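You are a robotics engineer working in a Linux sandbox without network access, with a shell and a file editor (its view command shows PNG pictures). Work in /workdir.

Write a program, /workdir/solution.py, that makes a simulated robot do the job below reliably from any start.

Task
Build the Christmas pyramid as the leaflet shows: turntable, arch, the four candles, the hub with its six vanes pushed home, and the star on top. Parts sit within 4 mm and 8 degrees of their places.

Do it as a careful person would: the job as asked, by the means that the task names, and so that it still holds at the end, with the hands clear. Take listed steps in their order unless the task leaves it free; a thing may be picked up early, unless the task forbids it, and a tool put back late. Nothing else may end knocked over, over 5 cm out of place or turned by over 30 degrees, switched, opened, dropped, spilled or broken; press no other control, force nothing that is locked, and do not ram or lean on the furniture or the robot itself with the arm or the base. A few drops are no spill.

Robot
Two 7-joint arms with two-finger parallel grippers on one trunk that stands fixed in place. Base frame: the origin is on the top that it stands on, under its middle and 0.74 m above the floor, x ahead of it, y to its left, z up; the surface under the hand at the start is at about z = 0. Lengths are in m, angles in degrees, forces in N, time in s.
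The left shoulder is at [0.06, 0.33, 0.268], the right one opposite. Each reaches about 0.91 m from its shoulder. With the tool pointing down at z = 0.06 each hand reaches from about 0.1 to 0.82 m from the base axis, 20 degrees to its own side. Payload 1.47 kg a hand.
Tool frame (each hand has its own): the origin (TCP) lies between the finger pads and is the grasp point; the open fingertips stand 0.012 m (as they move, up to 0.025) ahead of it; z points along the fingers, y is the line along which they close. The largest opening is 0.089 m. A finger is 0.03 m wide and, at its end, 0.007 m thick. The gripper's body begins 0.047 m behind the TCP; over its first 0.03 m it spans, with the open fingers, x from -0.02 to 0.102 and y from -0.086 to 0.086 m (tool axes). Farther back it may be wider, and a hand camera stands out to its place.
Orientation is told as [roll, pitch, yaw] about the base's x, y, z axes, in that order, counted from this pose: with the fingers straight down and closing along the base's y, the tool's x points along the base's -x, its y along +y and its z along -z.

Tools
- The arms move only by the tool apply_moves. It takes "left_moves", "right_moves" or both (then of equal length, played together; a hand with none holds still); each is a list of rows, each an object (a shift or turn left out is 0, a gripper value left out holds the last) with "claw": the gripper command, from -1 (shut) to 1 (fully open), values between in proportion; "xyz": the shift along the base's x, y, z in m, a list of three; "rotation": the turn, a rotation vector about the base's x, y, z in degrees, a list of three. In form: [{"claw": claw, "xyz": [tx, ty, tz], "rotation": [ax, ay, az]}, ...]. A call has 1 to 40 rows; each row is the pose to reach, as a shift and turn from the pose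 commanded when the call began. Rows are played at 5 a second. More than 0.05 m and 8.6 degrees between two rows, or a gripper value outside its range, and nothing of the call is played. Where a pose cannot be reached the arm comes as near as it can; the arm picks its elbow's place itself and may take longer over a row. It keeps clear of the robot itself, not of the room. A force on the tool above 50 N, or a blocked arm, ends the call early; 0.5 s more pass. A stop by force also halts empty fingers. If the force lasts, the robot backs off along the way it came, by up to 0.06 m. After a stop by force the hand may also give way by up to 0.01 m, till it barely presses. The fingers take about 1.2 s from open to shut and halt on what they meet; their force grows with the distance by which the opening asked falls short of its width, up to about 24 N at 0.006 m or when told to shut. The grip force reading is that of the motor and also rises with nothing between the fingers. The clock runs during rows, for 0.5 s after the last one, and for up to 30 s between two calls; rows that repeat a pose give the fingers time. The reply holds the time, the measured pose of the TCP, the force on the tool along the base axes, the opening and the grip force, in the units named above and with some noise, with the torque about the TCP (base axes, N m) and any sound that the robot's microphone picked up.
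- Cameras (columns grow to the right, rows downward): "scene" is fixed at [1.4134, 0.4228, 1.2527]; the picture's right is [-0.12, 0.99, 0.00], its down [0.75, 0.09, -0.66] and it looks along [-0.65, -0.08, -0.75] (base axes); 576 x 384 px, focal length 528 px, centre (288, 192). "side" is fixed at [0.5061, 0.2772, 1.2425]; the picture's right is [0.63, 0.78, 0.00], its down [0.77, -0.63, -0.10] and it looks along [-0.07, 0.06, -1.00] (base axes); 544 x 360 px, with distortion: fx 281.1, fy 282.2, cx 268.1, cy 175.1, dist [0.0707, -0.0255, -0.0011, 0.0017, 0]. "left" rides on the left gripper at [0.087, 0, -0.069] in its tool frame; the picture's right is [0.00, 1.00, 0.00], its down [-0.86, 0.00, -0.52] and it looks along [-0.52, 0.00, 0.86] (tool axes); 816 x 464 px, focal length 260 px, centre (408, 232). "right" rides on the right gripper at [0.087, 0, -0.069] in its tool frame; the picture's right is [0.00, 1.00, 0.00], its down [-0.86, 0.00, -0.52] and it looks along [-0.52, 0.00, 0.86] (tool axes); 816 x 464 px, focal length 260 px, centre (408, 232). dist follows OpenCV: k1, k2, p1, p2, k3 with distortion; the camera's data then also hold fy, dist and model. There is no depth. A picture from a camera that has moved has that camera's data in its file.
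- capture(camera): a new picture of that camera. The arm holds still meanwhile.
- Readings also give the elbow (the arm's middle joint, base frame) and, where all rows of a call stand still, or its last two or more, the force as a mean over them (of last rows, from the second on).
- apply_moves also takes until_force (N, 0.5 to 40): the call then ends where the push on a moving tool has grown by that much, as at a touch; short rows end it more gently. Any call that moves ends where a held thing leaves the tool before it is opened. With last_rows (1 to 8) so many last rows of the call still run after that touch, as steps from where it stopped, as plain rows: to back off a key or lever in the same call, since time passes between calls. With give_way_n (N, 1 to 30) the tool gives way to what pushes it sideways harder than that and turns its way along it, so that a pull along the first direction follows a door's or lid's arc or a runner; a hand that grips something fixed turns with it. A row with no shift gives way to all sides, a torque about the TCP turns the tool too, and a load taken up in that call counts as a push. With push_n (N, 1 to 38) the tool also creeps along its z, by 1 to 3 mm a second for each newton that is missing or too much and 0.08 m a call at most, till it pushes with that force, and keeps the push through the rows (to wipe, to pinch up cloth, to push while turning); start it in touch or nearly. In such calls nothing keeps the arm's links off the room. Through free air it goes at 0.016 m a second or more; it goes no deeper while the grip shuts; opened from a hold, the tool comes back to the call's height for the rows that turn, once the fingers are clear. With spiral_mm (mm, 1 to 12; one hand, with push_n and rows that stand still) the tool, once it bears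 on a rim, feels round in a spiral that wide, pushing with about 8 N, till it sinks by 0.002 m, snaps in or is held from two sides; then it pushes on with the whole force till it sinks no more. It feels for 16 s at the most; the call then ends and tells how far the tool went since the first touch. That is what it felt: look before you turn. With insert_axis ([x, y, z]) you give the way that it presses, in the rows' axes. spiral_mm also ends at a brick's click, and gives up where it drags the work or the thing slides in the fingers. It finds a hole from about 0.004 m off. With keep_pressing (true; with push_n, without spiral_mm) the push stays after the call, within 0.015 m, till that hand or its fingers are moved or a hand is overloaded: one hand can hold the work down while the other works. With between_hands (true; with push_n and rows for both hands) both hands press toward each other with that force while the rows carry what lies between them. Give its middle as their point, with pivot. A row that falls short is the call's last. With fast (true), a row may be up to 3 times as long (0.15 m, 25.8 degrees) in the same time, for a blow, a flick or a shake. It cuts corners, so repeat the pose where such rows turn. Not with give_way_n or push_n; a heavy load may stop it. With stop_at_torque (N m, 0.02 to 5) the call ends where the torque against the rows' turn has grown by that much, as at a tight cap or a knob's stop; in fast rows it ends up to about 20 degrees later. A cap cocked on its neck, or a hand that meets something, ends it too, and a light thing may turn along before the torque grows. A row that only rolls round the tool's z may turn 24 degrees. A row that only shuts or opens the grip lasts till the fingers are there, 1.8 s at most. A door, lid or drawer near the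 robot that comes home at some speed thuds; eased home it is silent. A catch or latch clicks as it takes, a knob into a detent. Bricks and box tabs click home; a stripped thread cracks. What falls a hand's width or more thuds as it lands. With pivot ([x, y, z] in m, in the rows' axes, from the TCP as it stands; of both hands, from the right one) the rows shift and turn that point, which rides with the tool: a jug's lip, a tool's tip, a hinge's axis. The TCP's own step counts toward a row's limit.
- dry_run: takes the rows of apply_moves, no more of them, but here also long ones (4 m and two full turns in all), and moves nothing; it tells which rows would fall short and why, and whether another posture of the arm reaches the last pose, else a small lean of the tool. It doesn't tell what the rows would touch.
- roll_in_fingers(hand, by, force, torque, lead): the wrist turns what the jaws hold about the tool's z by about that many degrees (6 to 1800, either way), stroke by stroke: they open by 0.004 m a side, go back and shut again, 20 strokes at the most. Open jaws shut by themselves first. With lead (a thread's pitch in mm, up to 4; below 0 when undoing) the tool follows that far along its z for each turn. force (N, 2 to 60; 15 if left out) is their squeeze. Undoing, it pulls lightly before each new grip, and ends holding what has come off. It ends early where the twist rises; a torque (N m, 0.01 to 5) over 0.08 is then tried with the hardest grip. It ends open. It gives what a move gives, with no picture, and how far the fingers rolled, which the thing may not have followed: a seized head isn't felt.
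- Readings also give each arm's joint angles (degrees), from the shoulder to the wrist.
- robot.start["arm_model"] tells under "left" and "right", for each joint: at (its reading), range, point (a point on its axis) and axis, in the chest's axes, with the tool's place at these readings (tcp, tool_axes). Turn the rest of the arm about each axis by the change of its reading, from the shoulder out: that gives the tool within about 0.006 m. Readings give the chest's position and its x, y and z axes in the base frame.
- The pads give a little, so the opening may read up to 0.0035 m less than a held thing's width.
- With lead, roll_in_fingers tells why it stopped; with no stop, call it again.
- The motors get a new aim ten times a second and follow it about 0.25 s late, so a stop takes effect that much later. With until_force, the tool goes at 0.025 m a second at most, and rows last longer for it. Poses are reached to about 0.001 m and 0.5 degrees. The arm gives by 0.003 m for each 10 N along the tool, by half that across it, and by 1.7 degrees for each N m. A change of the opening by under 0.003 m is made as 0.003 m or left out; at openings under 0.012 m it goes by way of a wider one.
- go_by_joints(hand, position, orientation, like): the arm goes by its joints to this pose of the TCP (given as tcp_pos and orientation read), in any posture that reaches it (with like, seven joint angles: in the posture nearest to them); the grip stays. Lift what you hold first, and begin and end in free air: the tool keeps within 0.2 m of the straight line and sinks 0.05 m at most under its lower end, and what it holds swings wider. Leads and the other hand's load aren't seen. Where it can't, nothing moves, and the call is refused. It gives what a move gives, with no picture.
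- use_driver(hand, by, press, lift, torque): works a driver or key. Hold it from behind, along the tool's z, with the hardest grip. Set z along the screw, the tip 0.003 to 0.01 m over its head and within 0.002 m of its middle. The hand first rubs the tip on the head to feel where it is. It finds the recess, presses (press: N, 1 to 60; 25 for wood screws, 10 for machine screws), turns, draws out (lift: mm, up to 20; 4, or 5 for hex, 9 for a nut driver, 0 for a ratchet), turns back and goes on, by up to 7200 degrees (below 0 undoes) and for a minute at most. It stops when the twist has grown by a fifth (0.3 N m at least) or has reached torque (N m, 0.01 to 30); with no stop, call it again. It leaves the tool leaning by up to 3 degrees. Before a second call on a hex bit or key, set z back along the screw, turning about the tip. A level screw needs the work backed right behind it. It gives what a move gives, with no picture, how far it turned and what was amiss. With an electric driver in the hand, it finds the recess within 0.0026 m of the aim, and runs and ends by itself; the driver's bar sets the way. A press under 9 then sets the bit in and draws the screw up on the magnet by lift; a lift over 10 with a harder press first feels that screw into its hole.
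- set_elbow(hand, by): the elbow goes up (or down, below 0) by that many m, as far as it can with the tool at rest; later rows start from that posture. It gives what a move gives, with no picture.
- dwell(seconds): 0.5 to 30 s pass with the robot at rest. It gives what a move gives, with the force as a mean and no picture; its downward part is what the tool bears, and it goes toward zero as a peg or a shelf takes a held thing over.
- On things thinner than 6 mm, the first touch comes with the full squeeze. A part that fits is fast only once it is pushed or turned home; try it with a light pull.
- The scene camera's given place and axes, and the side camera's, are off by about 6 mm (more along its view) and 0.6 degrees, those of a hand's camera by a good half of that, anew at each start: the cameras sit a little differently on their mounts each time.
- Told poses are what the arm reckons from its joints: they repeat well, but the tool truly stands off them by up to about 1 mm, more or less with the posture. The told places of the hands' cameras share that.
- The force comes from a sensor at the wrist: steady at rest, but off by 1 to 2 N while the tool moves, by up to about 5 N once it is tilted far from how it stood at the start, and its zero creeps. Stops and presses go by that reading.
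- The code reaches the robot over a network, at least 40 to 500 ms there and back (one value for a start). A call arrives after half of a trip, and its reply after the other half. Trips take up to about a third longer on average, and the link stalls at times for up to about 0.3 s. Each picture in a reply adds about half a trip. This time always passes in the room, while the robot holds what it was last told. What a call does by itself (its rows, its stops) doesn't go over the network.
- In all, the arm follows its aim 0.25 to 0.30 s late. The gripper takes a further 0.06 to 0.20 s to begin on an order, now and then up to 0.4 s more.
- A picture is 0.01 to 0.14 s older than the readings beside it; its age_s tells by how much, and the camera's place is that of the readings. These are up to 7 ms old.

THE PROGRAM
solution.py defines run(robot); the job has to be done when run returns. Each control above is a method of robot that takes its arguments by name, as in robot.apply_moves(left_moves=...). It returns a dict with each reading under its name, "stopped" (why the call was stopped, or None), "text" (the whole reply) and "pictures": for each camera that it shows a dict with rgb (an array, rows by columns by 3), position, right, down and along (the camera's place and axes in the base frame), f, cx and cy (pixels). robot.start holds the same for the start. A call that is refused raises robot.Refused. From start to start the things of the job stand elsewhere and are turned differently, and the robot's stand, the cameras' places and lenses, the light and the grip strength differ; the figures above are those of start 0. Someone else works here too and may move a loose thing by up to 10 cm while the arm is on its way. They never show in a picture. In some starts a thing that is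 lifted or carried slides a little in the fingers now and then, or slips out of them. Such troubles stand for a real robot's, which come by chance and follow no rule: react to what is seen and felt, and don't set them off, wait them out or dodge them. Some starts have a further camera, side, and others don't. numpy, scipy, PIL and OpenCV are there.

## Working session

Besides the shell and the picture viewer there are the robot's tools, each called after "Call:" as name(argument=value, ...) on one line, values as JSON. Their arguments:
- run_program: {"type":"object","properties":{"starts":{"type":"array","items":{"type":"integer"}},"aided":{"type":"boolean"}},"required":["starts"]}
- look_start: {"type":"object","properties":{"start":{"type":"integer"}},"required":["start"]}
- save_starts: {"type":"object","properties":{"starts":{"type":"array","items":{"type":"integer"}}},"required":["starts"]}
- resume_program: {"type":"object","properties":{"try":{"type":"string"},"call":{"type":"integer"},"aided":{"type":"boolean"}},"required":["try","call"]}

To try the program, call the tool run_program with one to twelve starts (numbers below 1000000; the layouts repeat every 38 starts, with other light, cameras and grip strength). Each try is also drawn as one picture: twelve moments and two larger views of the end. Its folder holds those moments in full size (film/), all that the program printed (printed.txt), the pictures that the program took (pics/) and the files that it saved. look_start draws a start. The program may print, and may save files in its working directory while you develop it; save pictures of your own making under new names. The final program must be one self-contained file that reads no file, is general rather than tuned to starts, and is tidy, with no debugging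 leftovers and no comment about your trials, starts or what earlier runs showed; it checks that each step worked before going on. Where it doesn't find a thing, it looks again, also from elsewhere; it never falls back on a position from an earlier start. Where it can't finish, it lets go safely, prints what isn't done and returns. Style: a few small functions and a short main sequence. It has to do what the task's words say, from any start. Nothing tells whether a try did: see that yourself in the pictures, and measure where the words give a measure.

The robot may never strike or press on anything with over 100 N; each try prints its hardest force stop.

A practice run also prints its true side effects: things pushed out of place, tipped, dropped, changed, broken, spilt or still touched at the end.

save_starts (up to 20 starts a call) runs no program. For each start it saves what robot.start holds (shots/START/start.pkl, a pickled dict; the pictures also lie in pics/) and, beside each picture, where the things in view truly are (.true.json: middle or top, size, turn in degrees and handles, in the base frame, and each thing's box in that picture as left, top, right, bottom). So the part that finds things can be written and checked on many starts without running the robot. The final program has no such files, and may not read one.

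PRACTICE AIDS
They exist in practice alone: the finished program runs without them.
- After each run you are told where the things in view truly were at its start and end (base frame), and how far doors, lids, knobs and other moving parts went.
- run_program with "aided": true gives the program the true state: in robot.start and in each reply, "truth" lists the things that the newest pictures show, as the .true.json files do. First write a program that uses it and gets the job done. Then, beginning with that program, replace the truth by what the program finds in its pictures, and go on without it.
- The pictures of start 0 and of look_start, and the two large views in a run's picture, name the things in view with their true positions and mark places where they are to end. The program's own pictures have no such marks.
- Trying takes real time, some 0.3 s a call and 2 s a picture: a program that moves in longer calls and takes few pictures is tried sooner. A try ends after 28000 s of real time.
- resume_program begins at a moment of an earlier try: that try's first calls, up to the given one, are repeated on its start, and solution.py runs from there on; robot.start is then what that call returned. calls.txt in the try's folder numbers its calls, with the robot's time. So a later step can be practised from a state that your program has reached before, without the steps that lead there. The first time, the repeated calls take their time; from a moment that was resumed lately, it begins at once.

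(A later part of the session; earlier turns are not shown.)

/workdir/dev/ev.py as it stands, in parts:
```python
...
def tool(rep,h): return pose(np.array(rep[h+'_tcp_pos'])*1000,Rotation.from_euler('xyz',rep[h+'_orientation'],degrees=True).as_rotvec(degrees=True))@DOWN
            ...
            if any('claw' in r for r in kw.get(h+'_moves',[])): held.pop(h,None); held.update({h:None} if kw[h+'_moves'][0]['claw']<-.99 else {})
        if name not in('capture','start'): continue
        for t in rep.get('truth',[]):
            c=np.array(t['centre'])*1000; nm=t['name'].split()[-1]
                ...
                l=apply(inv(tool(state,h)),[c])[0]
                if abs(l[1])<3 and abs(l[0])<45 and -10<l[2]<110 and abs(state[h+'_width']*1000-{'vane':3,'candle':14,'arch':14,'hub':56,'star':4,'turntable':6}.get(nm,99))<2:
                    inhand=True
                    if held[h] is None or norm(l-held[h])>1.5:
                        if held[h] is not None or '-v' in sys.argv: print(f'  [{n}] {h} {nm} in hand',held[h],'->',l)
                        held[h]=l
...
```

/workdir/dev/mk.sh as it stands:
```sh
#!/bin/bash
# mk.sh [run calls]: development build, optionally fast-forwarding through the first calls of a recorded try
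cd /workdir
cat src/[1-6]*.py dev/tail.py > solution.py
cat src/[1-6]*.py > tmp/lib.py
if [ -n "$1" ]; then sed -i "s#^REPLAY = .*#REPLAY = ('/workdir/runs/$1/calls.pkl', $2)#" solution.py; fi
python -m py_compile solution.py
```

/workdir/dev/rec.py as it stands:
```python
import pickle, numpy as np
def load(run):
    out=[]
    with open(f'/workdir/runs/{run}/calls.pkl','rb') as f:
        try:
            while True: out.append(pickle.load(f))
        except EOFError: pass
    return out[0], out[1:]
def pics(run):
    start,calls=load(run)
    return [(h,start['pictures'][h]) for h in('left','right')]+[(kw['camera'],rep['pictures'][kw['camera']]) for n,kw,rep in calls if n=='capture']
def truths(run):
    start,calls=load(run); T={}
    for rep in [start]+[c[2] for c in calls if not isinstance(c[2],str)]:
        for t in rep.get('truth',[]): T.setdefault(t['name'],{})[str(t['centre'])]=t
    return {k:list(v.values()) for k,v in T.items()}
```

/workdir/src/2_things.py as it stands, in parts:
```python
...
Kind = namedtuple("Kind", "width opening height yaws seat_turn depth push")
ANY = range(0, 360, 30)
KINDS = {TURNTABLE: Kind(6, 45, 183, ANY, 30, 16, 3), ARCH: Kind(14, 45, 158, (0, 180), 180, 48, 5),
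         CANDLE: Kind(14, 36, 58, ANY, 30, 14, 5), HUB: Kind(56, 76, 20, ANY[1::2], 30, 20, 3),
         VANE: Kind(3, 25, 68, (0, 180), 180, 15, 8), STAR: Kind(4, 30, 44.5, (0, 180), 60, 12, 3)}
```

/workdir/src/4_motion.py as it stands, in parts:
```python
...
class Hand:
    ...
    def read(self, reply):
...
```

Call:
run_program(starts=[137,200,201,202,203,204,205,206,207,208,209,210], aided=true)

```text
start 137: the program ran to its end; ended at 99 s after 35 calls; force stops 0; side effects: none; picture: runs/023_start137/film.png
truly, at the start (base frame, m): pyramid turntable middle [0.123, 0.189, 0.098], turned 58.0 degrees; pyramid arch middle [0.141, 0.071, 0.094], turned 45.0 degrees; pyramid hub middle [0.392, -0.016, 0.019], turned 22.0 degrees; pyramid star middle [0.29, 0.005, 0.026], turned -144.0 degrees; pyramid vane middle [0.612, 0.213, 0.055], turned -54.0 degrees; pyramid vane middle [0.66, 0.248, 0.055], turned -54.0 degrees; pyramid vane middle [0.709, 0.283, 0.055], turned -54.0 degrees; pyramid vane middle [0.582, 0.253, 0.055], turned -54.0 degrees; pyramid vane middle [0.631, 0.288, 0.055], turned -54.0 degrees; pyramid vane middle [0.679, 0.324, 0.055], turned -54.0 degrees; pyramid candle middle [0.529, 0.379, 0.049], turned 44.0 degrees; pyramid candle middle [0.559, 0.409, 0.049], turned 44.0 degrees; pyramid candle middle [0.589, 0.438, 0.049], turned 44.0 degrees; pyramid candle middle [0.619, 0.468, 0.049], turned 44.0 degrees; leaflet middle [0.367, 0.516, 0.133], turned 46.0 degrees; candle block middle [0.574, 0.423, 0.012], turned 44.0 degrees
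truly, at the end (base frame, m): pyramid turntable middle [0.123, 0.189, 0.098], turned 58.0 degrees; pyramid arch middle [0.141, 0.071, 0.094], turned 45.0 degrees; pyramid hub middle [0.392, -0.017, 0.019], turned 22.0 degrees; pyramid star middle [0.29, 0.005, 0.026], turned -144.0 degrees; pyramid vane middle [0.612, 0.213, 0.055], turned -54.0 degrees; pyramid vane middle [0.66, 0.248, 0.055], turned -54.0 degrees; pyramid vane middle [0.709, 0.283, 0.055], turned -54.0 degrees; pyramid vane middle [0.582, 0.253, 0.055], turned -54.0 degrees; pyramid vane middle [0.631, 0.288, 0.055], turned -54.0 degrees; pyramid vane middle [0.679, 0.324, 0.055], turned -54.0 degrees; pyramid candle middle [0.53, 0.38, 0.049], turned 45.0 degrees; pyramid candle middle [0.559, 0.409, 0.049], turned 45.0 degrees; pyramid candle middle [0.589, 0.438, 0.049], turned 45.0 degrees; pyramid candle middle [0.619, 0.468, 0.049], turned 45.0 degrees; pyramid base middle [0.364, 0.201, 0.019], turned 45.0 degrees; leaflet middle [0.367, 0.516, 0.133], turned 46.0 degrees

start 200: the program ran to its end; ended at 100 s after 35 calls; force stops 0; side effects: none; picture: runs/023_start200/film.png
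truly, at the start (base frame, m): pyramid turntable middle [0.153, 0.219, 0.098], turned 59.0 degrees; pyramid arch middle [0.183, 0.118, 0.094], turned 44.0 degrees; pyramid hub middle [0.322, -0.014, 0.019], turned 64.0 degrees; pyramid star middle [0.254, -0.111, 0.026], turned 172.0 degrees; pyramid vane middle [0.637, 0.342, 0.055], turned -65.0 degrees; pyramid vane middle [0.691, 0.368, 0.055], turned -65.0 degrees; pyramid vane middle [0.746, 0.393, 0.055], turned -65.0 degrees; pyramid vane middle [0.616, 0.387, 0.055], turned -65.0 degrees; pyramid vane middle [0.67, 0.413, 0.055], turned -65.0 degrees; pyramid vane middle [0.724, 0.438, 0.055], turned -65.0 degrees; pyramid candle middle [0.49, 0.375, 0.049], turned 53.0 degrees; pyramid candle middle [0.516, 0.409, 0.049], turned 53.0 degrees; pyramid candle middle [0.541, 0.443, 0.049], turned 53.0 degrees; pyramid candle middle [0.566, 0.476, 0.049], turned 53.0 degrees; leaflet middle [0.467, 0.656, 0.133], turned 55.0 degrees; candle block middle [0.528, 0.426, 0.012], turned 53.0 degrees
truly, at the end (base frame, m): pyramid turntable middle [0.153, 0.219, 0.098], turned 59.0 degrees; pyramid arch middle [0.183, 0.118, 0.094], turned 44.0 degrees; pyramid hub middle [0.321, -0.014, 0.019], turned 64.0 degrees; pyramid star middle [0.254, -0.111, 0.026], turned 172.0 degrees; pyramid vane middle [0.637, 0.342, 0.055], turned -65.0 degrees; pyramid vane middle [0.691, 0.368, 0.055], turned -65.0 degrees; pyramid vane middle [0.746, 0.393, 0.055], turned -65.0 degrees; pyramid vane middle [0.616, 0.387, 0.055], turned -65.0 degrees; pyramid vane middle [0.67, 0.413, 0.055], turned -65.0 degrees; pyramid vane middle [0.724, 0.438, 0.055], turned -65.0 degrees; pyramid candle middle [0.491, 0.375, 0.049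], turned 53.0 degrees; pyramid candle middle [0.516, 0.409, 0.049], turned 53.0 degrees; pyramid candle middle [0.541, 0.443, 0.049], turned 53.0 degrees; pyramid candle middle [0.566, 0.476, 0.049], turned 53.0 degrees; parts board middle [0.214, 0.086, 0.015], turned 44.0 degrees; pyramid base middle [0.4, 0.237, 0.019], turned 45.0 degrees

start 201: the program ran to its end; ended at 104 s after 35 calls; force stops 0; side effects: none; picture: runs/023_start201/film.png
truly, at the start (base frame, m): pyramid turntable middle [0.524, 0.122, 0.098], turned -134.0 degrees; pyramid arch middle [0.107, 0.109, 0.094], turned 61.0 degrees; pyramid hub middle [0.299, 0.024, 0.019], turned 58.0 degrees; pyramid star middle [0.27, -0.11, 0.026], turned 102.0 degrees; pyramid vane middle [0.7, 0.304, 0.055], turned -28.0 degrees; pyramid vane middle [0.729, 0.357, 0.055], turned -28.0 degrees; pyramid vane middle [0.757, 0.41, 0.055], turned -28.0 degrees; pyramid vane middle [0.656, 0.328, 0.055], turned -28.0 degrees; pyramid vane middle [0.685, 0.38, 0.055], turned -28.0 degrees; pyramid vane middle [0.713, 0.433, 0.055], turned -28.0 degrees; pyramid candle middle [0.528, 0.408, 0.049], turned 72.0 degrees; pyramid candle middle [0.542, 0.448, 0.049], turned 72.0 degrees; pyramid candle middle [0.555, 0.488, 0.049], turned 72.0 degrees; pyramid candle middle [0.568, 0.527, 0.049], turned 72.0 degrees; leaflet middle [0.335, 0.6, 0.133], turned 31.0 degrees; candle block middle [0.548, 0.468, 0.012], turned 72.0 degrees
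truly, at the end (base frame, m): pyramid turntable middle [0.524, 0.122, 0.098], turned -134.0 degrees; pyramid arch middle [0.107, 0.109, 0.094], turned 61.0 degrees; pyramid hub middle [0.3, 0.024, 0.019], turned 58.0 degrees; pyramid star middle [0.27, -0.11, 0.026], turned 102.0 degrees; pyramid vane middle [0.7, 0.304, 0.055], turned -28.0 degrees; pyramid vane middle [0.729, 0.357, 0.055], turned -28.0 degrees; pyramid vane middle [0.757, 0.41, 0.055], turned -28.0 degrees; pyramid vane middle [0.656, 0.328, 0.055], turned -28.0 degrees; pyramid vane middle [0.685, 0.38, 0.055], turned -28.0 degrees; pyramid vane middle [0.713, 0.433, 0.055], turned -28.0 degrees; pyramid candle middle [0.528, 0.409, 0.049], turned 72.0 degrees; pyramid candle middle [0.542, 0.448, 0.049], turned 72.0 degrees; pyramid candle middle [0.555, 0.488, 0.049], turned 72.0 degrees; pyramid candle middle [0.568, 0.527, 0.049], turned 72.0 degrees; parts board middle [0.146, 0.087, 0.015], turned 61.0 degrees; leaflet middle [0.335, 0.6, 0.133], turned 31.0 degrees

start 202: the program ran to its end; ended at 94 s after 35 calls; force stops 0; side effects: none; picture: runs/023_start202/film.png
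truly, at the start (base frame, m): pyramid turntable middle [0.251, 0.068, 0.11], turned -108.0 degrees; pyramid arch middle [0.153, 0.086, 0.094], turned 54.0 degrees; pyramid hub middle [0.464, 0.053, 0.019], turned 28.0 degrees; pyramid star middle [0.127, 0.158, 0.026], turned 136.0 degrees; pyramid vane middle [0.67, 0.253, 0.055], turned -19.0 degrees; pyramid vane middle [0.689, 0.31, 0.055], turned -19.0 degrees; pyramid vane middle [0.708, 0.366, 0.055], turned -19.0 degrees; pyramid vane middle [0.622, 0.269, 0.055], turned -19.0 degrees; pyramid vane middle [0.642, 0.326, 0.055], turned -19.0 degrees; pyramid vane middle [0.661, 0.383, 0.055], turned -19.0 degrees; pyramid candle middle [0.545, 0.413, 0.049], turned 58.0 degrees; pyramid candle middle [0.567, 0.448, 0.049], turned 58.0 degrees; pyramid candle middle [0.59, 0.484, 0.049], turned 58.0 degrees; pyramid candle middle [0.612, 0.519, 0.049], turned 58.0 degrees; leaflet middle [0.369, 0.653, 0.133], turned 61.0 degrees; pyramid base middle [0.4, 0.237, 0.019], turned 45.0 degrees
truly, at the end (base frame, m): pyramid turntable middle [0.251, 0.068, 0.11], turned -108.0 degrees; pyramid arch middle [0.153, 0.086, 0.094], turned 54.0 degrees; pyramid hub middle [0.464, 0.053, 0.019], turned 28.0 degrees; pyramid star middle [0.127, 0.158, 0.026], turned 136.0 degrees; pyramid vane middle [0.67, 0.253, 0.055], turned -19.0 degrees; pyramid vane middle [0.689, 0.31, 0.055], turned -19.0 degrees; pyramid vane middle [0.708, 0.366, 0.055], turned -19.0 degrees; pyramid vane middle [0.622, 0.269, 0.055], turned -19.0 degrees; pyramid vane middle [0.642, 0.326, 0.055], turned -19.0 degrees; pyramid vane middle [0.661, 0.383, 0.055], turned -19.0 degrees; pyramid candle middle [0.545, 0.413, 0.049], turned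 38.0 degrees; pyramid candle middle [0.567, 0.448, 0.049], turned 58.0 degrees; pyramid candle middle [0.59, 0.484, 0.049], turned 58.0 degrees; pyramid candle middle [0.612, 0.519, 0.049], turned 58.0 degrees; pyramid base middle [0.4, 0.237, 0.019], turned 45.0 degrees; leaflet middle [0.369, 0.653, 0.133], turned 61.0 degrees

start 203: the program ran to its end; ended at 88 s after 35 calls; force stops 0; side effects: none; picture: runs/023_start203/film.png
truly, at the start (base frame, m): pyramid turntable middle [0.233, -0.139, 0.098], turned 42.0 degrees; pyramid arch middle [0.16, 0.091, 0.094], turned 58.0 degrees; pyramid hub middle [0.381, -0.022, 0.019], turned 55.0 degrees; pyramid star middle [0.502, 0.13, 0.026], turned -119.0 degrees; pyramid vane middle [0.604, 0.282, 0.055], turned -37.0 degrees; pyramid vane middle [0.64, 0.33, 0.055], turned -37.0 degrees; pyramid vane middle [0.676, 0.378, 0.055], turned -37.0 degrees; pyramid vane middle [0.564, 0.312, 0.055], turned -37.0 degrees; pyramid vane middle [0.6, 0.36, 0.055], turned -37.0 degrees; pyramid vane middle [0.636, 0.408, 0.055], turned -37.0 degrees; pyramid candle middle [0.51, 0.465, 0.049], turned 24.0 degrees; pyramid candle middle [0.548, 0.482, 0.049], turned 24.0 degrees; pyramid candle middle [0.586, 0.5, 0.049], turned 24.0 degrees; pyramid candle middle [0.625, 0.517, 0.049], turned 24.0 degrees; leaflet middle [0.323, 0.59, 0.133], turned 61.0 degrees; candle block middle [0.567, 0.491, 0.012], turned 24.0 degrees
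truly, at the end (base frame, m): pyramid turntable middle [0.233, -0.139, 0.098], turned 42.0 degrees; pyramid arch middle [0.16, 0.091, 0.094], turned 58.0 degrees; pyramid hub middle [0.382, -0.022, 0.019], turned 55.0 degrees; pyramid star middle [0.502, 0.13, 0.026], turned -119.0 degrees; pyramid vane middle [0.604, 0.282, 0.055], turned -37.0 degrees; pyramid vane middle [0.64, 0.33, 0.055], turned -37.0 degrees; pyramid vane middle [0.676, 0.378, 0.055], turned -37.0 degrees; pyramid vane middle [0.564, 0.312, 0.055], turned -37.0 degrees; pyramid vane middle [0.6, 0.36, 0.055], turned -37.0 degrees; pyramid vane middle [0.636, 0.408, 0.055], turned -37.0 degrees; pyramid candle middle [0.509, 0.465, 0.049], turned 24.0 degrees; pyramid candle middle [0.548, 0.483, 0.049], turned 24.0 degrees; pyramid candle middle [0.586, 0.5, 0.049], turned 24.0 degrees; pyramid candle middle [0.625, 0.517, 0.049], turned 24.0 degrees; parts board middle [0.198, 0.067, 0.015], turned 58.0 degrees; leaflet middle [0.323, 0.59, 0.133], turned 61.0 degrees

start 204: the program ran to its end; ended at 94 s after 35 calls; force stops 0; side effects: none; picture: runs/023_start204/film.png
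truly, at the start (base frame, m): pyramid turntable middle [0.096, 0.178, 0.098], turned -114.0 degrees; pyramid arch middle [0.152, 0.122, 0.094], turned 73.0 degrees; pyramid hub middle [0.327, -0.006, 0.019], turned 25.0 degrees; pyramid star middle [0.606, 0.18, 0.026], turned -159.0 degrees; pyramid vane middle [0.679, 0.293, 0.055], turned -55.0 degrees; pyramid vane middle [0.729, 0.327, 0.055], turned -55.0 degrees; pyramid vane middle [0.778, 0.361, 0.055], turned -55.0 degrees; pyramid vane middle [0.651, 0.334, 0.055], turned -55.0 degrees; pyramid vane middle [0.7, 0.368, 0.055], turned -55.0 degrees; pyramid vane middle [0.75, 0.402, 0.055], turned -55.0 degrees; pyramid candle middle [0.527, 0.376, 0.049], turned 37.0 degrees; pyramid candle middle [0.561, 0.401, 0.049], turned 37.0 degrees; pyramid candle middle [0.594, 0.426, 0.049], turned 37.0 degrees; pyramid candle middle [0.628, 0.451, 0.049], turned 37.0 degrees; leaflet middle [0.53, 0.709, 0.133], turned 31.0 degrees; pyramid base middle [0.4, 0.237, 0.019], turned 45.0 degrees
truly, at the end (base frame, m): pyramid turntable middle [0.096, 0.178, 0.098], turned -114.0 degrees; pyramid arch middle [0.152, 0.122, 0.094], turned 73.0 degrees; pyramid hub middle [0.327, -0.006, 0.019], turned 25.0 degrees; pyramid star middle [0.606, 0.18, 0.026], turned -159.0 degrees; pyramid vane middle [0.679, 0.293, 0.055], turned -55.0 degrees; pyramid vane middle [0.729, 0.327, 0.055], turned -55.0 degrees; pyramid vane middle [0.778, 0.361, 0.055], turned -55.0 degrees; pyramid vane middle [0.651, 0.334, 0.055], turned -55.0 degrees; pyramid vane middle [0.7, 0.368, 0.055], turned -55.0 degrees; pyramid vane middle [0.75, 0.402, 0.055], turned -55.0 degrees; pyramid candle middle [0.527, 0.377, 0.049],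 turned 36.0 degrees; pyramid candle middle [0.561, 0.401, 0.049], turned 37.0 degrees; pyramid candle middle [0.594, 0.426, 0.049], turned 37.0 degrees; pyramid candle middle [0.628, 0.451, 0.049], turned 37.0 degrees; parts board middle [0.195, 0.108, 0.015], turned 73.0 degrees; pyramid base middle [0.4, 0.237, 0.019], turned 45.0 degrees

start 205: the program ran to its end; ended at 106 s after 35 calls; force stops 0; side effects: none; picture: runs/023_start205/film.png
truly, at the start (base frame, m): pyramid turntable middle [0.101, 0.138, 0.098], turned 69.0 degrees; pyramid arch middle [0.174, 0.103, 0.094], turned 53.0 degrees; pyramid hub middle [0.348, -0.05, 0.019], turned 40.0 degrees; pyramid star middle [0.263, -0.115, 0.026], turned -145.0 degrees; pyramid vane middle [0.68, 0.307, 0.055], turned -20.0 degrees; pyramid vane middle [0.7, 0.363, 0.055], turned -20.0 degrees; pyramid vane middle [0.721, 0.42, 0.055], turned -20.0 degrees; pyramid vane middle [0.633, 0.324, 0.055], turned -20.0 degrees; pyramid vane middle [0.653, 0.38, 0.055], turned -20.0 degrees; pyramid vane middle [0.674, 0.437, 0.055], turned -20.0 degrees; pyramid candle middle [0.512, 0.401, 0.049], turned 57.0 degrees; pyramid candle middle [0.535, 0.436, 0.049], turned 57.0 degrees; pyramid candle middle [0.559, 0.471, 0.049], turned 57.0 degrees; pyramid candle middle [0.582, 0.506, 0.049], turned 57.0 degrees; pyramid base middle [0.4, 0.237, 0.019], turned 45.0 degrees; leaflet middle [0.478, 0.677, 0.133], turned 54.0 degrees
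truly, at the end (base frame, m): pyramid turntable middle [0.101, 0.138, 0.098], turned 69.0 degrees; pyramid arch middle [0.174, 0.103, 0.094], turned 53.0 degrees; pyramid hub middle [0.348, -0.05, 0.019], turned 40.0 degrees; pyramid star middle [0.263, -0.115, 0.026], turned -145.0 degrees; pyramid vane middle [0.68, 0.307, 0.055], turned -20.0 degrees; pyramid vane middle [0.7, 0.363, 0.055], turned -20.0 degrees; pyramid vane middle [0.721, 0.42, 0.055], turned -20.0 degrees; pyramid vane middle [0.633, 0.324, 0.055], turned -20.0 degrees; pyramid vane middle [0.653, 0.38, 0.055], turned -20.0 degrees; pyramid vane middle [0.674, 0.437, 0.055], turned -20.0 degrees; pyramid candle middle [0.513, 0.402, 0.049], turned 45.0 degrees; pyramid candle middle [0.536, 0.436, 0.049], turned 57.0 degrees; pyramid candle middle [0.559, 0.471, 0.049], turned 57.0 degrees; pyramid candle middle [0.582, 0.506, 0.049], turned 57.0 degrees; parts board middle [0.21, 0.076, 0.015], turned 53.0 degrees; pyramid base middle [0.4, 0.237, 0.019], turned 45.0 degrees

start 206: the program ran to its end; ended at 91 s after 35 calls; force stops 0; side effects: none; picture: runs/023_start206/film.png
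truly, at the start (base frame, m): pyramid turntable middle [0.14, -0.016, 0.098], turned 143.0 degrees; pyramid arch middle [0.12, 0.128, 0.094], turned 31.0 degrees; pyramid hub middle [0.292, 0.004, 0.019], turned 44.0 degrees; pyramid star middle [0.486, 0.063, 0.026], turned 38.0 degrees; pyramid vane middle [0.599, 0.237, 0.055], turned -30.0 degrees; pyramid vane middle [0.629, 0.289, 0.055], turned -30.0 degrees; pyramid vane middle [0.66, 0.341, 0.055], turned -30.0 degrees; pyramid vane middle [0.556, 0.262, 0.055], turned -30.0 degrees; pyramid vane middle [0.586, 0.314, 0.055], turned -30.0 degrees; pyramid vane middle [0.616, 0.366, 0.055], turned -30.0 degrees; pyramid candle middle [0.459, 0.367, 0.049], turned 72.0 degrees; pyramid candle middle [0.473, 0.406, 0.049], turned 72.0 degrees; pyramid candle middle [0.486, 0.446, 0.049], turned 72.0 degrees; pyramid candle middle [0.499, 0.486, 0.049], turned 72.0 degrees; leaflet middle [0.308, 0.651, 0.133], turned 54.0 degrees; pyramid base middle [0.364, 0.201, 0.019], turned 45.0 degrees
truly, at the end (base frame, m): pyramid turntable middle [0.14, -0.016, 0.098], turned 143.0 degrees; pyramid arch middle [0.12, 0.128, 0.094], turned 31.0 degrees; pyramid hub middle [0.293, 0.004, 0.019], turned 44.0 degrees; pyramid star middle [0.486, 0.063, 0.026], turned 38.0 degrees; pyramid vane middle [0.599, 0.237, 0.055], turned -30.0 degrees; pyramid vane middle [0.629, 0.289, 0.055], turned -30.0 degrees; pyramid vane middle [0.66, 0.341, 0.055], turned -30.0 degrees; pyramid vane middle [0.556, 0.262, 0.055], turned -30.0 degrees; pyramid vane middle [0.586, 0.314, 0.055], turned -30.0 degrees; pyramid vane middle [0.616, 0.366, 0.055], turned -30.0 degrees; pyramid candle middle [0.459, 0.366, 0.049],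 turned 72.0 degrees; pyramid candle middle [0.473, 0.406, 0.049], turned 72.0 degrees; pyramid candle middle [0.486, 0.446, 0.049], turned 71.0 degrees; pyramid candle middle [0.499, 0.486, 0.049], turned 71.0 degrees; parts board middle [0.143, 0.089, 0.015], turned 31.0 degrees; pyramid base middle [0.364, 0.201, 0.019], turned 45.0 degrees

start 207: the program ran to its end; ended at 92 s after 35 calls; force stops 0; side effects: none; picture: runs/023_start207/film.png
truly, at the start (base frame, m): pyramid turntable middle [0.206, -0.132, 0.098], turned -64.0 degrees; pyramid arch middle [0.153, 0.147, 0.094], turned 30.0 degrees; pyramid hub middle [0.377, 0.047, 0.019], turned 42.0 degrees; pyramid star middle [0.499, 0.135, 0.026], turned -134.0 degrees; pyramid vane middle [0.684, 0.293, 0.055], turned -20.0 degrees; pyramid vane middle [0.704, 0.35, 0.055], turned -20.0 degrees; pyramid vane middle [0.724, 0.406, 0.055], turned -20.0 degrees; pyramid vane middle [0.637, 0.31, 0.055], turned -20.0 degrees; pyramid vane middle [0.657, 0.366, 0.055], turned -20.0 degrees; pyramid vane middle [0.677, 0.423, 0.055], turned -20.0 degrees; pyramid candle middle [0.496, 0.424, 0.049], turned 31.0 degrees; pyramid candle middle [0.532, 0.445, 0.049], turned 31.0 degrees; pyramid candle middle [0.568, 0.466, 0.049], turned 31.0 degrees; pyramid candle middle [0.604, 0.488, 0.049], turned 31.0 degrees; candle block middle [0.55, 0.456, 0.012], turned 31.0 degrees; pyramid base middle [0.4, 0.237, 0.019], turned 45.0 degrees
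truly, at the end (base frame, m): pyramid turntable middle [0.206, -0.132, 0.098], turned -64.0 degrees; pyramid arch middle [0.153, 0.147, 0.094], turned 30.0 degrees; pyramid hub middle [0.377, 0.047, 0.019], turned 42.0 degrees; pyramid star middle [0.499, 0.135, 0.026], turned -134.0 degrees; pyramid vane middle [0.684, 0.293, 0.055], turned -20.0 degrees; pyramid vane middle [0.704, 0.35, 0.055], turned -20.0 degrees; pyramid vane middle [0.724, 0.406, 0.055], turned -20.0 degrees; pyramid vane middle [0.637, 0.31, 0.055], turned -20.0 degrees; pyramid vane middle [0.657, 0.366, 0.055], turned -20.0 degrees; pyramid vane middle [0.677, 0.423, 0.055], turned -20.0 degrees; pyramid candle middle [0.495, 0.424, 0.049], turned 18.0 degrees; pyramid candle middle [0.532, 0.445, 0.049], turned 31.0 degrees; pyramid candle middle [0.568, 0.466, 0.049], turned 31.0 degrees; pyramid candle middle [0.604, 0.488, 0.049], turned 31.0 degrees; pyramid base middle [0.4, 0.237, 0.019], turned 45.0 degrees; parts board middle [0.176, 0.108, 0.015], turned 30.0 degrees

start 208: the program ran to its end; ended at 96 s after 35 calls; force stops 0; side effects: none; picture: runs/023_start208/film.png
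truly, at the start (base frame, m): pyramid turntable middle [0.156, 0.214, 0.098], turned 137.0 degrees; pyramid arch middle [0.171, 0.069, 0.094], turned 32.0 degrees; pyramid hub middle [0.429, 0.014, 0.019], turned 44.0 degrees; pyramid star middle [0.344, -0.05, 0.026], turned -12.0 degrees; pyramid vane middle [0.597, 0.299, 0.055], turned -51.0 degrees; pyramid vane middle [0.644, 0.336, 0.055], turned -51.0 degrees; pyramid vane middle [0.691, 0.374, 0.055], turned -51.0 degrees; pyramid vane middle [0.566, 0.338, 0.055], turned -51.0 degrees; pyramid vane middle [0.612, 0.375, 0.055], turned -51.0 degrees; pyramid vane middle [0.659, 0.413, 0.055], turned -51.0 degrees; pyramid candle middle [0.514, 0.425, 0.049], turned 49.0 degrees; pyramid candle middle [0.542, 0.456, 0.049], turned 49.0 degrees; pyramid candle middle [0.569, 0.488, 0.049], turned 49.0 degrees; pyramid candle middle [0.597, 0.52, 0.049], turned 49.0 degrees; leaflet middle [0.422, 0.621, 0.133], turned 34.0 degrees; candle block middle [0.556, 0.472, 0.012], turned 49.0 degrees
truly, at the end (base frame, m): pyramid turntable middle [0.156, 0.214, 0.098], turned 137.0 degrees; pyramid arch middle [0.171, 0.069, 0.094], turned 32.0 degrees; pyramid hub middle [0.429, 0.014, 0.019], turned 44.0 degrees; pyramid star middle [0.344, -0.05, 0.026], turned -12.0 degrees; pyramid vane middle [0.597, 0.299, 0.055], turned -51.0 degrees; pyramid vane middle [0.644, 0.336, 0.055], turned -51.0 degrees; pyramid vane middle [0.691, 0.374, 0.055], turned -51.0 degrees; pyramid vane middle [0.566, 0.338, 0.055], turned -51.0 degrees; pyramid vane middle [0.612, 0.375, 0.055], turned -51.0 degrees; pyramid vane middle [0.659, 0.413, 0.055], turned -51.0 degrees; pyramid candle middle [0.515, 0.425, 0.049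], turned 40.0 degrees; pyramid candle middle [0.542, 0.456, 0.049], turned 49.0 degrees; pyramid candle middle [0.569, 0.488, 0.049], turned 49.0 degrees; pyramid candle middle [0.597, 0.52, 0.049], turned 49.0 degrees; pyramid base middle [0.4, 0.237, 0.019], turned 45.0 degrees; parts board middle [0.195, 0.031, 0.015], turned 32.0 degrees

start 209: the program ran to its end; ended at 92 s after 36 calls; force stops 0; side effects: none; picture: runs/023_start209/film.png
truly, at the start (base frame, m): pyramid turntable middle [0.202, 0.104, 0.112], turned 39.0 degrees; pyramid arch middle [0.152, 0.166, 0.094], turned 39.0 degrees; pyramid hub middle [0.383, -0.002, 0.019], turned 58.0 degrees; pyramid star middle [0.29, -0.114, 0.026], turned 83.0 degrees; pyramid vane middle [0.689, 0.319, 0.055], turned -31.0 degrees; pyramid vane middle [0.72, 0.371, 0.055], turned -31.0 degrees; pyramid vane middle [0.751, 0.422, 0.055], turned -31.0 degrees; pyramid vane middle [0.646, 0.345, 0.055], turned -31.0 degrees; pyramid vane middle [0.677, 0.397, 0.055], turned -31.0 degrees; pyramid vane middle [0.709, 0.448, 0.055], turned -31.0 degrees; pyramid candle middle [0.486, 0.363, 0.049], turned 68.0 degrees; pyramid candle middle [0.502, 0.402, 0.049], turned 68.0 degrees; pyramid candle middle [0.518, 0.441, 0.049], turned 68.0 degrees; pyramid candle middle [0.534, 0.48, 0.049], turned 68.0 degrees; leaflet middle [0.357, 0.639, 0.133], turned 39.0 degrees; candle block middle [0.51, 0.421, 0.012], turned 68.0 degrees
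truly, at the end (base frame, m): pyramid turntable middle [0.202, 0.104, 0.112], turned 39.0 degrees; pyramid arch middle [0.152, 0.166, 0.094], turned 39.0 degrees; pyramid hub middle [0.382, -0.002, 0.019], turned 58.0 degrees; pyramid star middle [0.29, -0.114, 0.026], turned 83.0 degrees; pyramid vane middle [0.689, 0.319, 0.055], turned -31.0 degrees; pyramid vane middle [0.72, 0.371, 0.055], turned -31.0 degrees; pyramid vane middle [0.751, 0.422, 0.055], turned -31.0 degrees; pyramid vane middle [0.646, 0.345, 0.055], turned -31.0 degrees; pyramid vane middle [0.677, 0.397, 0.055], turned -31.0 degrees; pyramid vane middle [0.709, 0.448, 0.055], turned -31.0 degrees; pyramid candle middle [0.486, 0.363, 0.049], turned 68.0 degrees; pyramid candle middle [0.502, 0.402, 0.049], turned 68.0 degrees; pyramid candle middle [0.518, 0.441, 0.049], turned 68.0 degrees; pyramid candle middle [0.534, 0.48, 0.049], turned 68.0 degrees; pyramid base middle [0.4, 0.237, 0.019], turned 45.0 degrees; parts board middle [0.18, 0.131, 0.015], turned 39.0 degrees

start 210: the program ran to its end; ended at 110 s after 35 calls; force stops 0; side effects: none; picture: runs/023_start210/film.png
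truly, at the start (base frame, m): pyramid turntable middle [0.129, 0.181, 0.098], turned 169.0 degrees; pyramid arch middle [0.204, 0.089, 0.094], turned 44.0 degrees; pyramid hub middle [0.394, 0.004, 0.019], turned 27.0 degrees; pyramid star middle [0.106, -0.072, 0.026], turned -84.0 degrees; pyramid vane middle [0.68, 0.276, 0.055], turned -44.0 degrees; pyramid vane middle [0.722, 0.32, 0.055], turned -44.0 degrees; pyramid vane middle [0.763, 0.363, 0.055], turned -44.0 degrees; pyramid vane middle [0.644, 0.311, 0.055], turned -44.0 degrees; pyramid vane middle [0.686, 0.354, 0.055], turned -44.0 degrees; pyramid vane middle [0.727, 0.398, 0.055], turned -44.0 degrees; pyramid candle middle [0.543, 0.358, 0.049], turned 80.0 degrees; pyramid candle middle [0.55, 0.399, 0.049], turned 80.0 degrees; pyramid candle middle [0.558, 0.441, 0.049], turned 80.0 degrees; pyramid candle middle [0.566, 0.482, 0.049], turned 80.0 degrees; leaflet middle [0.411, 0.628, 0.133], turned 58.0 degrees; candle block middle [0.554, 0.42, 0.012], turned 80.0 degrees
truly, at the end (base frame, m): pyramid turntable middle [0.129, 0.181, 0.098], turned 169.0 degrees; pyramid arch middle [0.204, 0.089, 0.094], turned 44.0 degrees; pyramid hub middle [0.393, 0.004, 0.019], turned 27.0 degrees; pyramid star middle [0.106, -0.072, 0.026], turned -84.0 degrees; pyramid vane middle [0.68, 0.276, 0.055], turned -44.0 degrees; pyramid vane middle [0.722, 0.32, 0.055], turned -44.0 degrees; pyramid vane middle [0.763, 0.363, 0.055], turned -44.0 degrees; pyramid vane middle [0.644, 0.311, 0.055], turned -44.0 degrees; pyramid vane middle [0.686, 0.354, 0.055], turned -44.0 degrees; pyramid vane middle [0.727, 0.398, 0.055], turned -44.0 degrees; pyramid candle middle [0.543, 0.358, 0.049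], turned 79.0 degrees; pyramid candle middle [0.55, 0.399, 0.049], turned 80.0 degrees; pyramid candle middle [0.558, 0.441, 0.049], turned 80.0 degrees; pyramid candle middle [0.566, 0.482, 0.049], turned 80.0 degrees; parts board middle [0.235, 0.057, 0.015], turned 44.0 degrees; pyramid base middle [0.4, 0.237, 0.019], turned 45.0 degrees
```

```bash
cd /workdir; for d in runs/023_*; do echo $d; cat $d/probe.txt; done
```

```text
runs/023_start137
   24.5 pyramid candle apply_moves tcp [529.9 379.2 120.4] in hand [-1.4 -0.1 30.4] tilt 0 w 14.0
   74.1 pyramid hub apply_moves tcp [392.2 -16.6  70.1] in hand [ 0.3  0.3 10.1] tilt 1 w 56.0
runs/023_start200
   23.7 pyramid candle apply_moves tcp [489.5 375.2 119.9] in hand [-0.3 -0.6 31.9] tilt 1 w 14.0
   73.7 pyramid hub apply_moves tcp [322.4 -13.9  70.2] in hand [-0.9  0.4 11.2] tilt 0 w 55.9
runs/023_start201
   24.3 pyramid candle apply_moves tcp [527.7 408.5 120.8] in hand [ 0.4 -0.4 29.8] tilt 1 w 13.9
   77.0 pyramid hub apply_moves tcp [299.1  23.7  70. ] in hand [-0.3 -0.2 11. ] tilt 0 w 56.1
runs/023_start202
   23.9 pyramid candle apply_moves tcp [545.  412.9 119.8] in hand [-0.9  0.6 30.8] tilt 0 w 14.0
   71.4 pyramid hub apply_moves tcp [464.5  52.8  69.3] in hand [ 0.1 -0.5 11.3] tilt 0 w 56.0
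   76.6 pyramid hub go_by_joints tcp [463.6  53.   69.9] in hand [ 0.2 -0.4 18.9] tilt 2 w 56.0
   81.7 pyramid hub go_by_joints tcp [463.7  52.3  69.8] in hand [ 0.4 -0.1 21.8] tilt 1 w 56.0
runs/023_start203
   19.0 pyramid candle apply_moves tcp [510.  464.2 120.5] in hand [-0.3  0.7 31.5] tilt 0 w 14.1
   65.1 pyramid hub apply_moves tcp [381.6 -21.9  70.1] in hand [-0.4  0.4 11.1] tilt 0 w 56.1
runs/023_start204
   23.8 pyramid candle apply_moves tcp [526.9 376.6 120.9] in hand [ 0.4  0.9 30.9] tilt 0 w 14.0
   70.2 pyramid hub apply_moves tcp [327.1  -5.5  70.4] in hand [-0.5 -0.1 11.4] tilt 0 w 56.0
runs/023_start205
   24.8 pyramid candle apply_moves tcp [512.3 401.2 119.9] in hand [-1.2 -0.2 30.9] tilt 0 w 14.1
   30.4 pyramid candle go_by_joints tcp [512.  401.7 280.8] in hand [-0.8 -0.7 32.8] tilt 1 w 13.6
   79.4 pyramid hub apply_moves tcp [348.5 -49.9  69.5] in hand [ 0.4 -0.3 10.5] tilt 0 w 56.1
runs/023_start206
   22.7 pyramid candle apply_moves tcp [459.  366.6 120.4] in hand [ 0.6 -0.2 31.4] tilt 0 w 14.1
   68.3 pyramid hub apply_moves tcp [292.1   4.   69.9] in hand [-0.1  0.1 10.9] tilt 0 w 56.1
runs/023_start207
   22.9 pyramid candle apply_moves tcp [496.2 424.5 120.5] in hand [-0.1  0.5 31.5] tilt 1 w 14.0
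   67.5 pyramid hub apply_moves tcp [375.8  47.3  70.5] in hand [ 0.4  0.1 10.5] tilt 0 w 55.9
runs/023_start208
   24.1 pyramid candle apply_moves tcp [514.2 424.6 120.2] in hand [-0.8 -0.3 32.2] tilt 1 w 13.9
   72.0 pyramid hub apply_moves tcp [429.   14.1  70.2] in hand [ 0.1  0.  11.2] tilt 0 w 55.9
runs/023_start209
   24.3 pyramid candle apply_moves tcp [486.1 363.4 120.5] in hand [ 0.4 -0.  31.5] tilt 0 w 14.0
   69.3 pyramid hub apply_moves tcp [383.2  -2.3  70.5] in hand [ 0.2  0.7 11.5] tilt 0 w 56.0
runs/023_start210
   25.1 pyramid candle apply_moves tcp [543.6 357.9 120.6] in hand [ 0.9  0.4 30.6] tilt 1 w 13.9
   81.5 pyramid hub apply_moves tcp [393.9   4.1  69.7] in hand [-0.3  0.8 10.7] tilt 0 w 55.9
```

```bash
cd /workdir; python - <<'EOF'
def sub(f, a, b):
    s=open(f).read(); assert s.count(a)==1, (f,a,s.count(a)); open(f,'w').write(s.replace(a,b))
t='src/2_things.py'
sub(t,'Kind(6, 45, 183,','Kind(6, 45, 165,'); sub(t,'Kind(14, 36, 58,','Kind(14, 36, 55,'); sub(t,'Kind(56, 76, 20,','Kind(56, 76, 17,')
s=open('dev/ev.py').read()
s=s.replace("if name not in('capture','start'): continue\n        ","")
s=s.replace("abs(state[h+'_width']*1000-{'vane':3,'candle':14,'arch':14,'hub':56,'star':4,'turntable':6}.get(nm,99))<2:","abs(state[h+'_width']*1000-{'vane':3,'candle':14,'arch':14,'hub':56,'star':4,'turntable':6}.get(nm,99))<2 and not(nm=='vane' and l[2]>65):")
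s=s.replace("norm(l-held[h])>1.5","norm(l-held[h])>2.2").replace("held[h],'->',l)","held[h],'->',l,'tilt',t['tilt'],name,'tcp',tool(state,h)[:3,3])")
open('dev/ev.py','w').write(s)
EOF
cat > dev/sum.sh <<'EOF'
#!/bin/bash
# sum.sh NNN: short account of each try of that run
cd /workdir
for d in runs/$1_*; do
OMP_NUM_THREADS=1 python dev/ev.py $(basename $d) | cut -c1-170 | head -14
grep -E "^(=====|MISHAP|Not done|   height|   REF|[A-Za-z<>_.]*(Error|Trouble))" $d/log.txt | sed -E 's/^   height \[ *[^ ]+ +[^ ]+ +([^ ]+) *\]/\1/; s/^===== (..).*/|\1/; s/^   REFUSED.*/REF/' | tr '\n' ' ' | cut -c1-700; echo
done
EOF
chmod +x dev/sum.sh; dev/mk.sh; OMP_NUM_THREADS=1 python dev/fake.py 12 23 14 32 | cut -c1-130; dev/sum.sh 022 | tail -22
```

```text
12 12s sim 555 n 266 tuR17 arR65 caL64 caL98 caL69 caL64 huL40 vaL142 vaL99 vaL82 vaL142 vaL101 vaL75 stR90/20 W [51, 217, 85, 53,
23 13s sim 560 n 263 tuL80 arR52 caL64 caL114 caL70 caL73 huL41 vaL110 vaL93 vaL84 vaL104 vaL85 vaL78 stR91/20 W [65, 232, 74, 52,
14 14s sim 573 n 269 tuL80 arR72 caL67 caL101 caL70 caL63 huL41 vaL108 vaL97 vaL123/20 vaL95 vaL83 vaL80 stR85/20 W [73, 223, 85, 
32 13s sim 566 n 264 tuL96 arL64 caL57 caL98 caL69 caL64 huL41 vaL104 vaL89 vaL83 vaL99 vaL79 vaL80 stR91/20 W [73, 201, 92, 53, 7
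  [366] rack moved [366. 335. 265.] -> [355. 330. 265.] yaw 133.0
  [369] right hub in hand [ 0.2 -0.1 23.1] -> [-4.   1.  23.5] tilt 1 apply_moves tcp [398.3 235.2 251.4]
  [369] rack moved [355. 330. 265.] -> [358. 331. 272.] yaw 131.0
  [372] rack moved [358. 331. 273.] -> [360. 331. 278.] yaw 131.0
  [373] rack moved [360. 331. 278.] -> [365. 330. 282.] yaw 129.0
  [374] rack moved [365. 330. 282.] -> [369. 330. 292.] yaw 128.0
  vane radii [93.6 56.3 56.  55.9 56.1 56. ]
|tu -0.39 |ar 17.01 0.74 |ca 0.22 |ca -0.03 |ca 0.2 |ca -0.06 |hu -0.53 |va 0.69 |va 0.88 |va 0.43 |va 0.13 |va 0.36 |va 17.65 MISHAP the hub is not where it was <run_path>.Trouble: the hub is not to be seen 

== 022_start137
  [34] left EMPTY at [363.4 201.5 254.6] go_by_joints t 76.9
  vane radii None
|tu MISHAP the turntable slipped out of the fingers <run_path>.Trouble: the turntable slipped out of the fingers 

== 022_start149
  [132] left candle in hand [ 0.4  0.8 30.6] -> [42.2  0.1 30.5] tilt 0 apply_moves tcp [478.4 527.8  79.6]
  [133] left candle in hand [42.2  0.1 30.5] -> [ 0.2  0.5 30.5] tilt 0 apply_moves tcp [478.7 527.5 118.5]
  [133] left candle in hand [ 0.2  0.5 30.5] -> [42.  -0.4 69.4] tilt 0 apply_moves tcp [478.7 527.5 118.5]
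  [134] left candle in hand [42.  -0.4 69.4] -> [-0.1 -0.4 30.8] tilt 0 go_by_joints tcp [374.5 343.  390.8]
  vane radii [55.9 56.1 55.7 56.7 56.9 56.3]
|tu 0.17 |ar -0.13 |ca 0.37 |ca 12.24 12.16 0.37 |ca 0.34 |ca 0.21 |hu -0.66 |va 0.81 |va 1.33 |va REF REF 0.16 |va 0.5 |va 0.35 |va 0.48 |st 0.16 
```

```bash
cd /workdir; sed -i 's/abs(l\[0\])<45/abs(l[0])<(25 if nm in("vane","candle") else 60)/' dev/ev.py; echo ok
```

```text
ok
```

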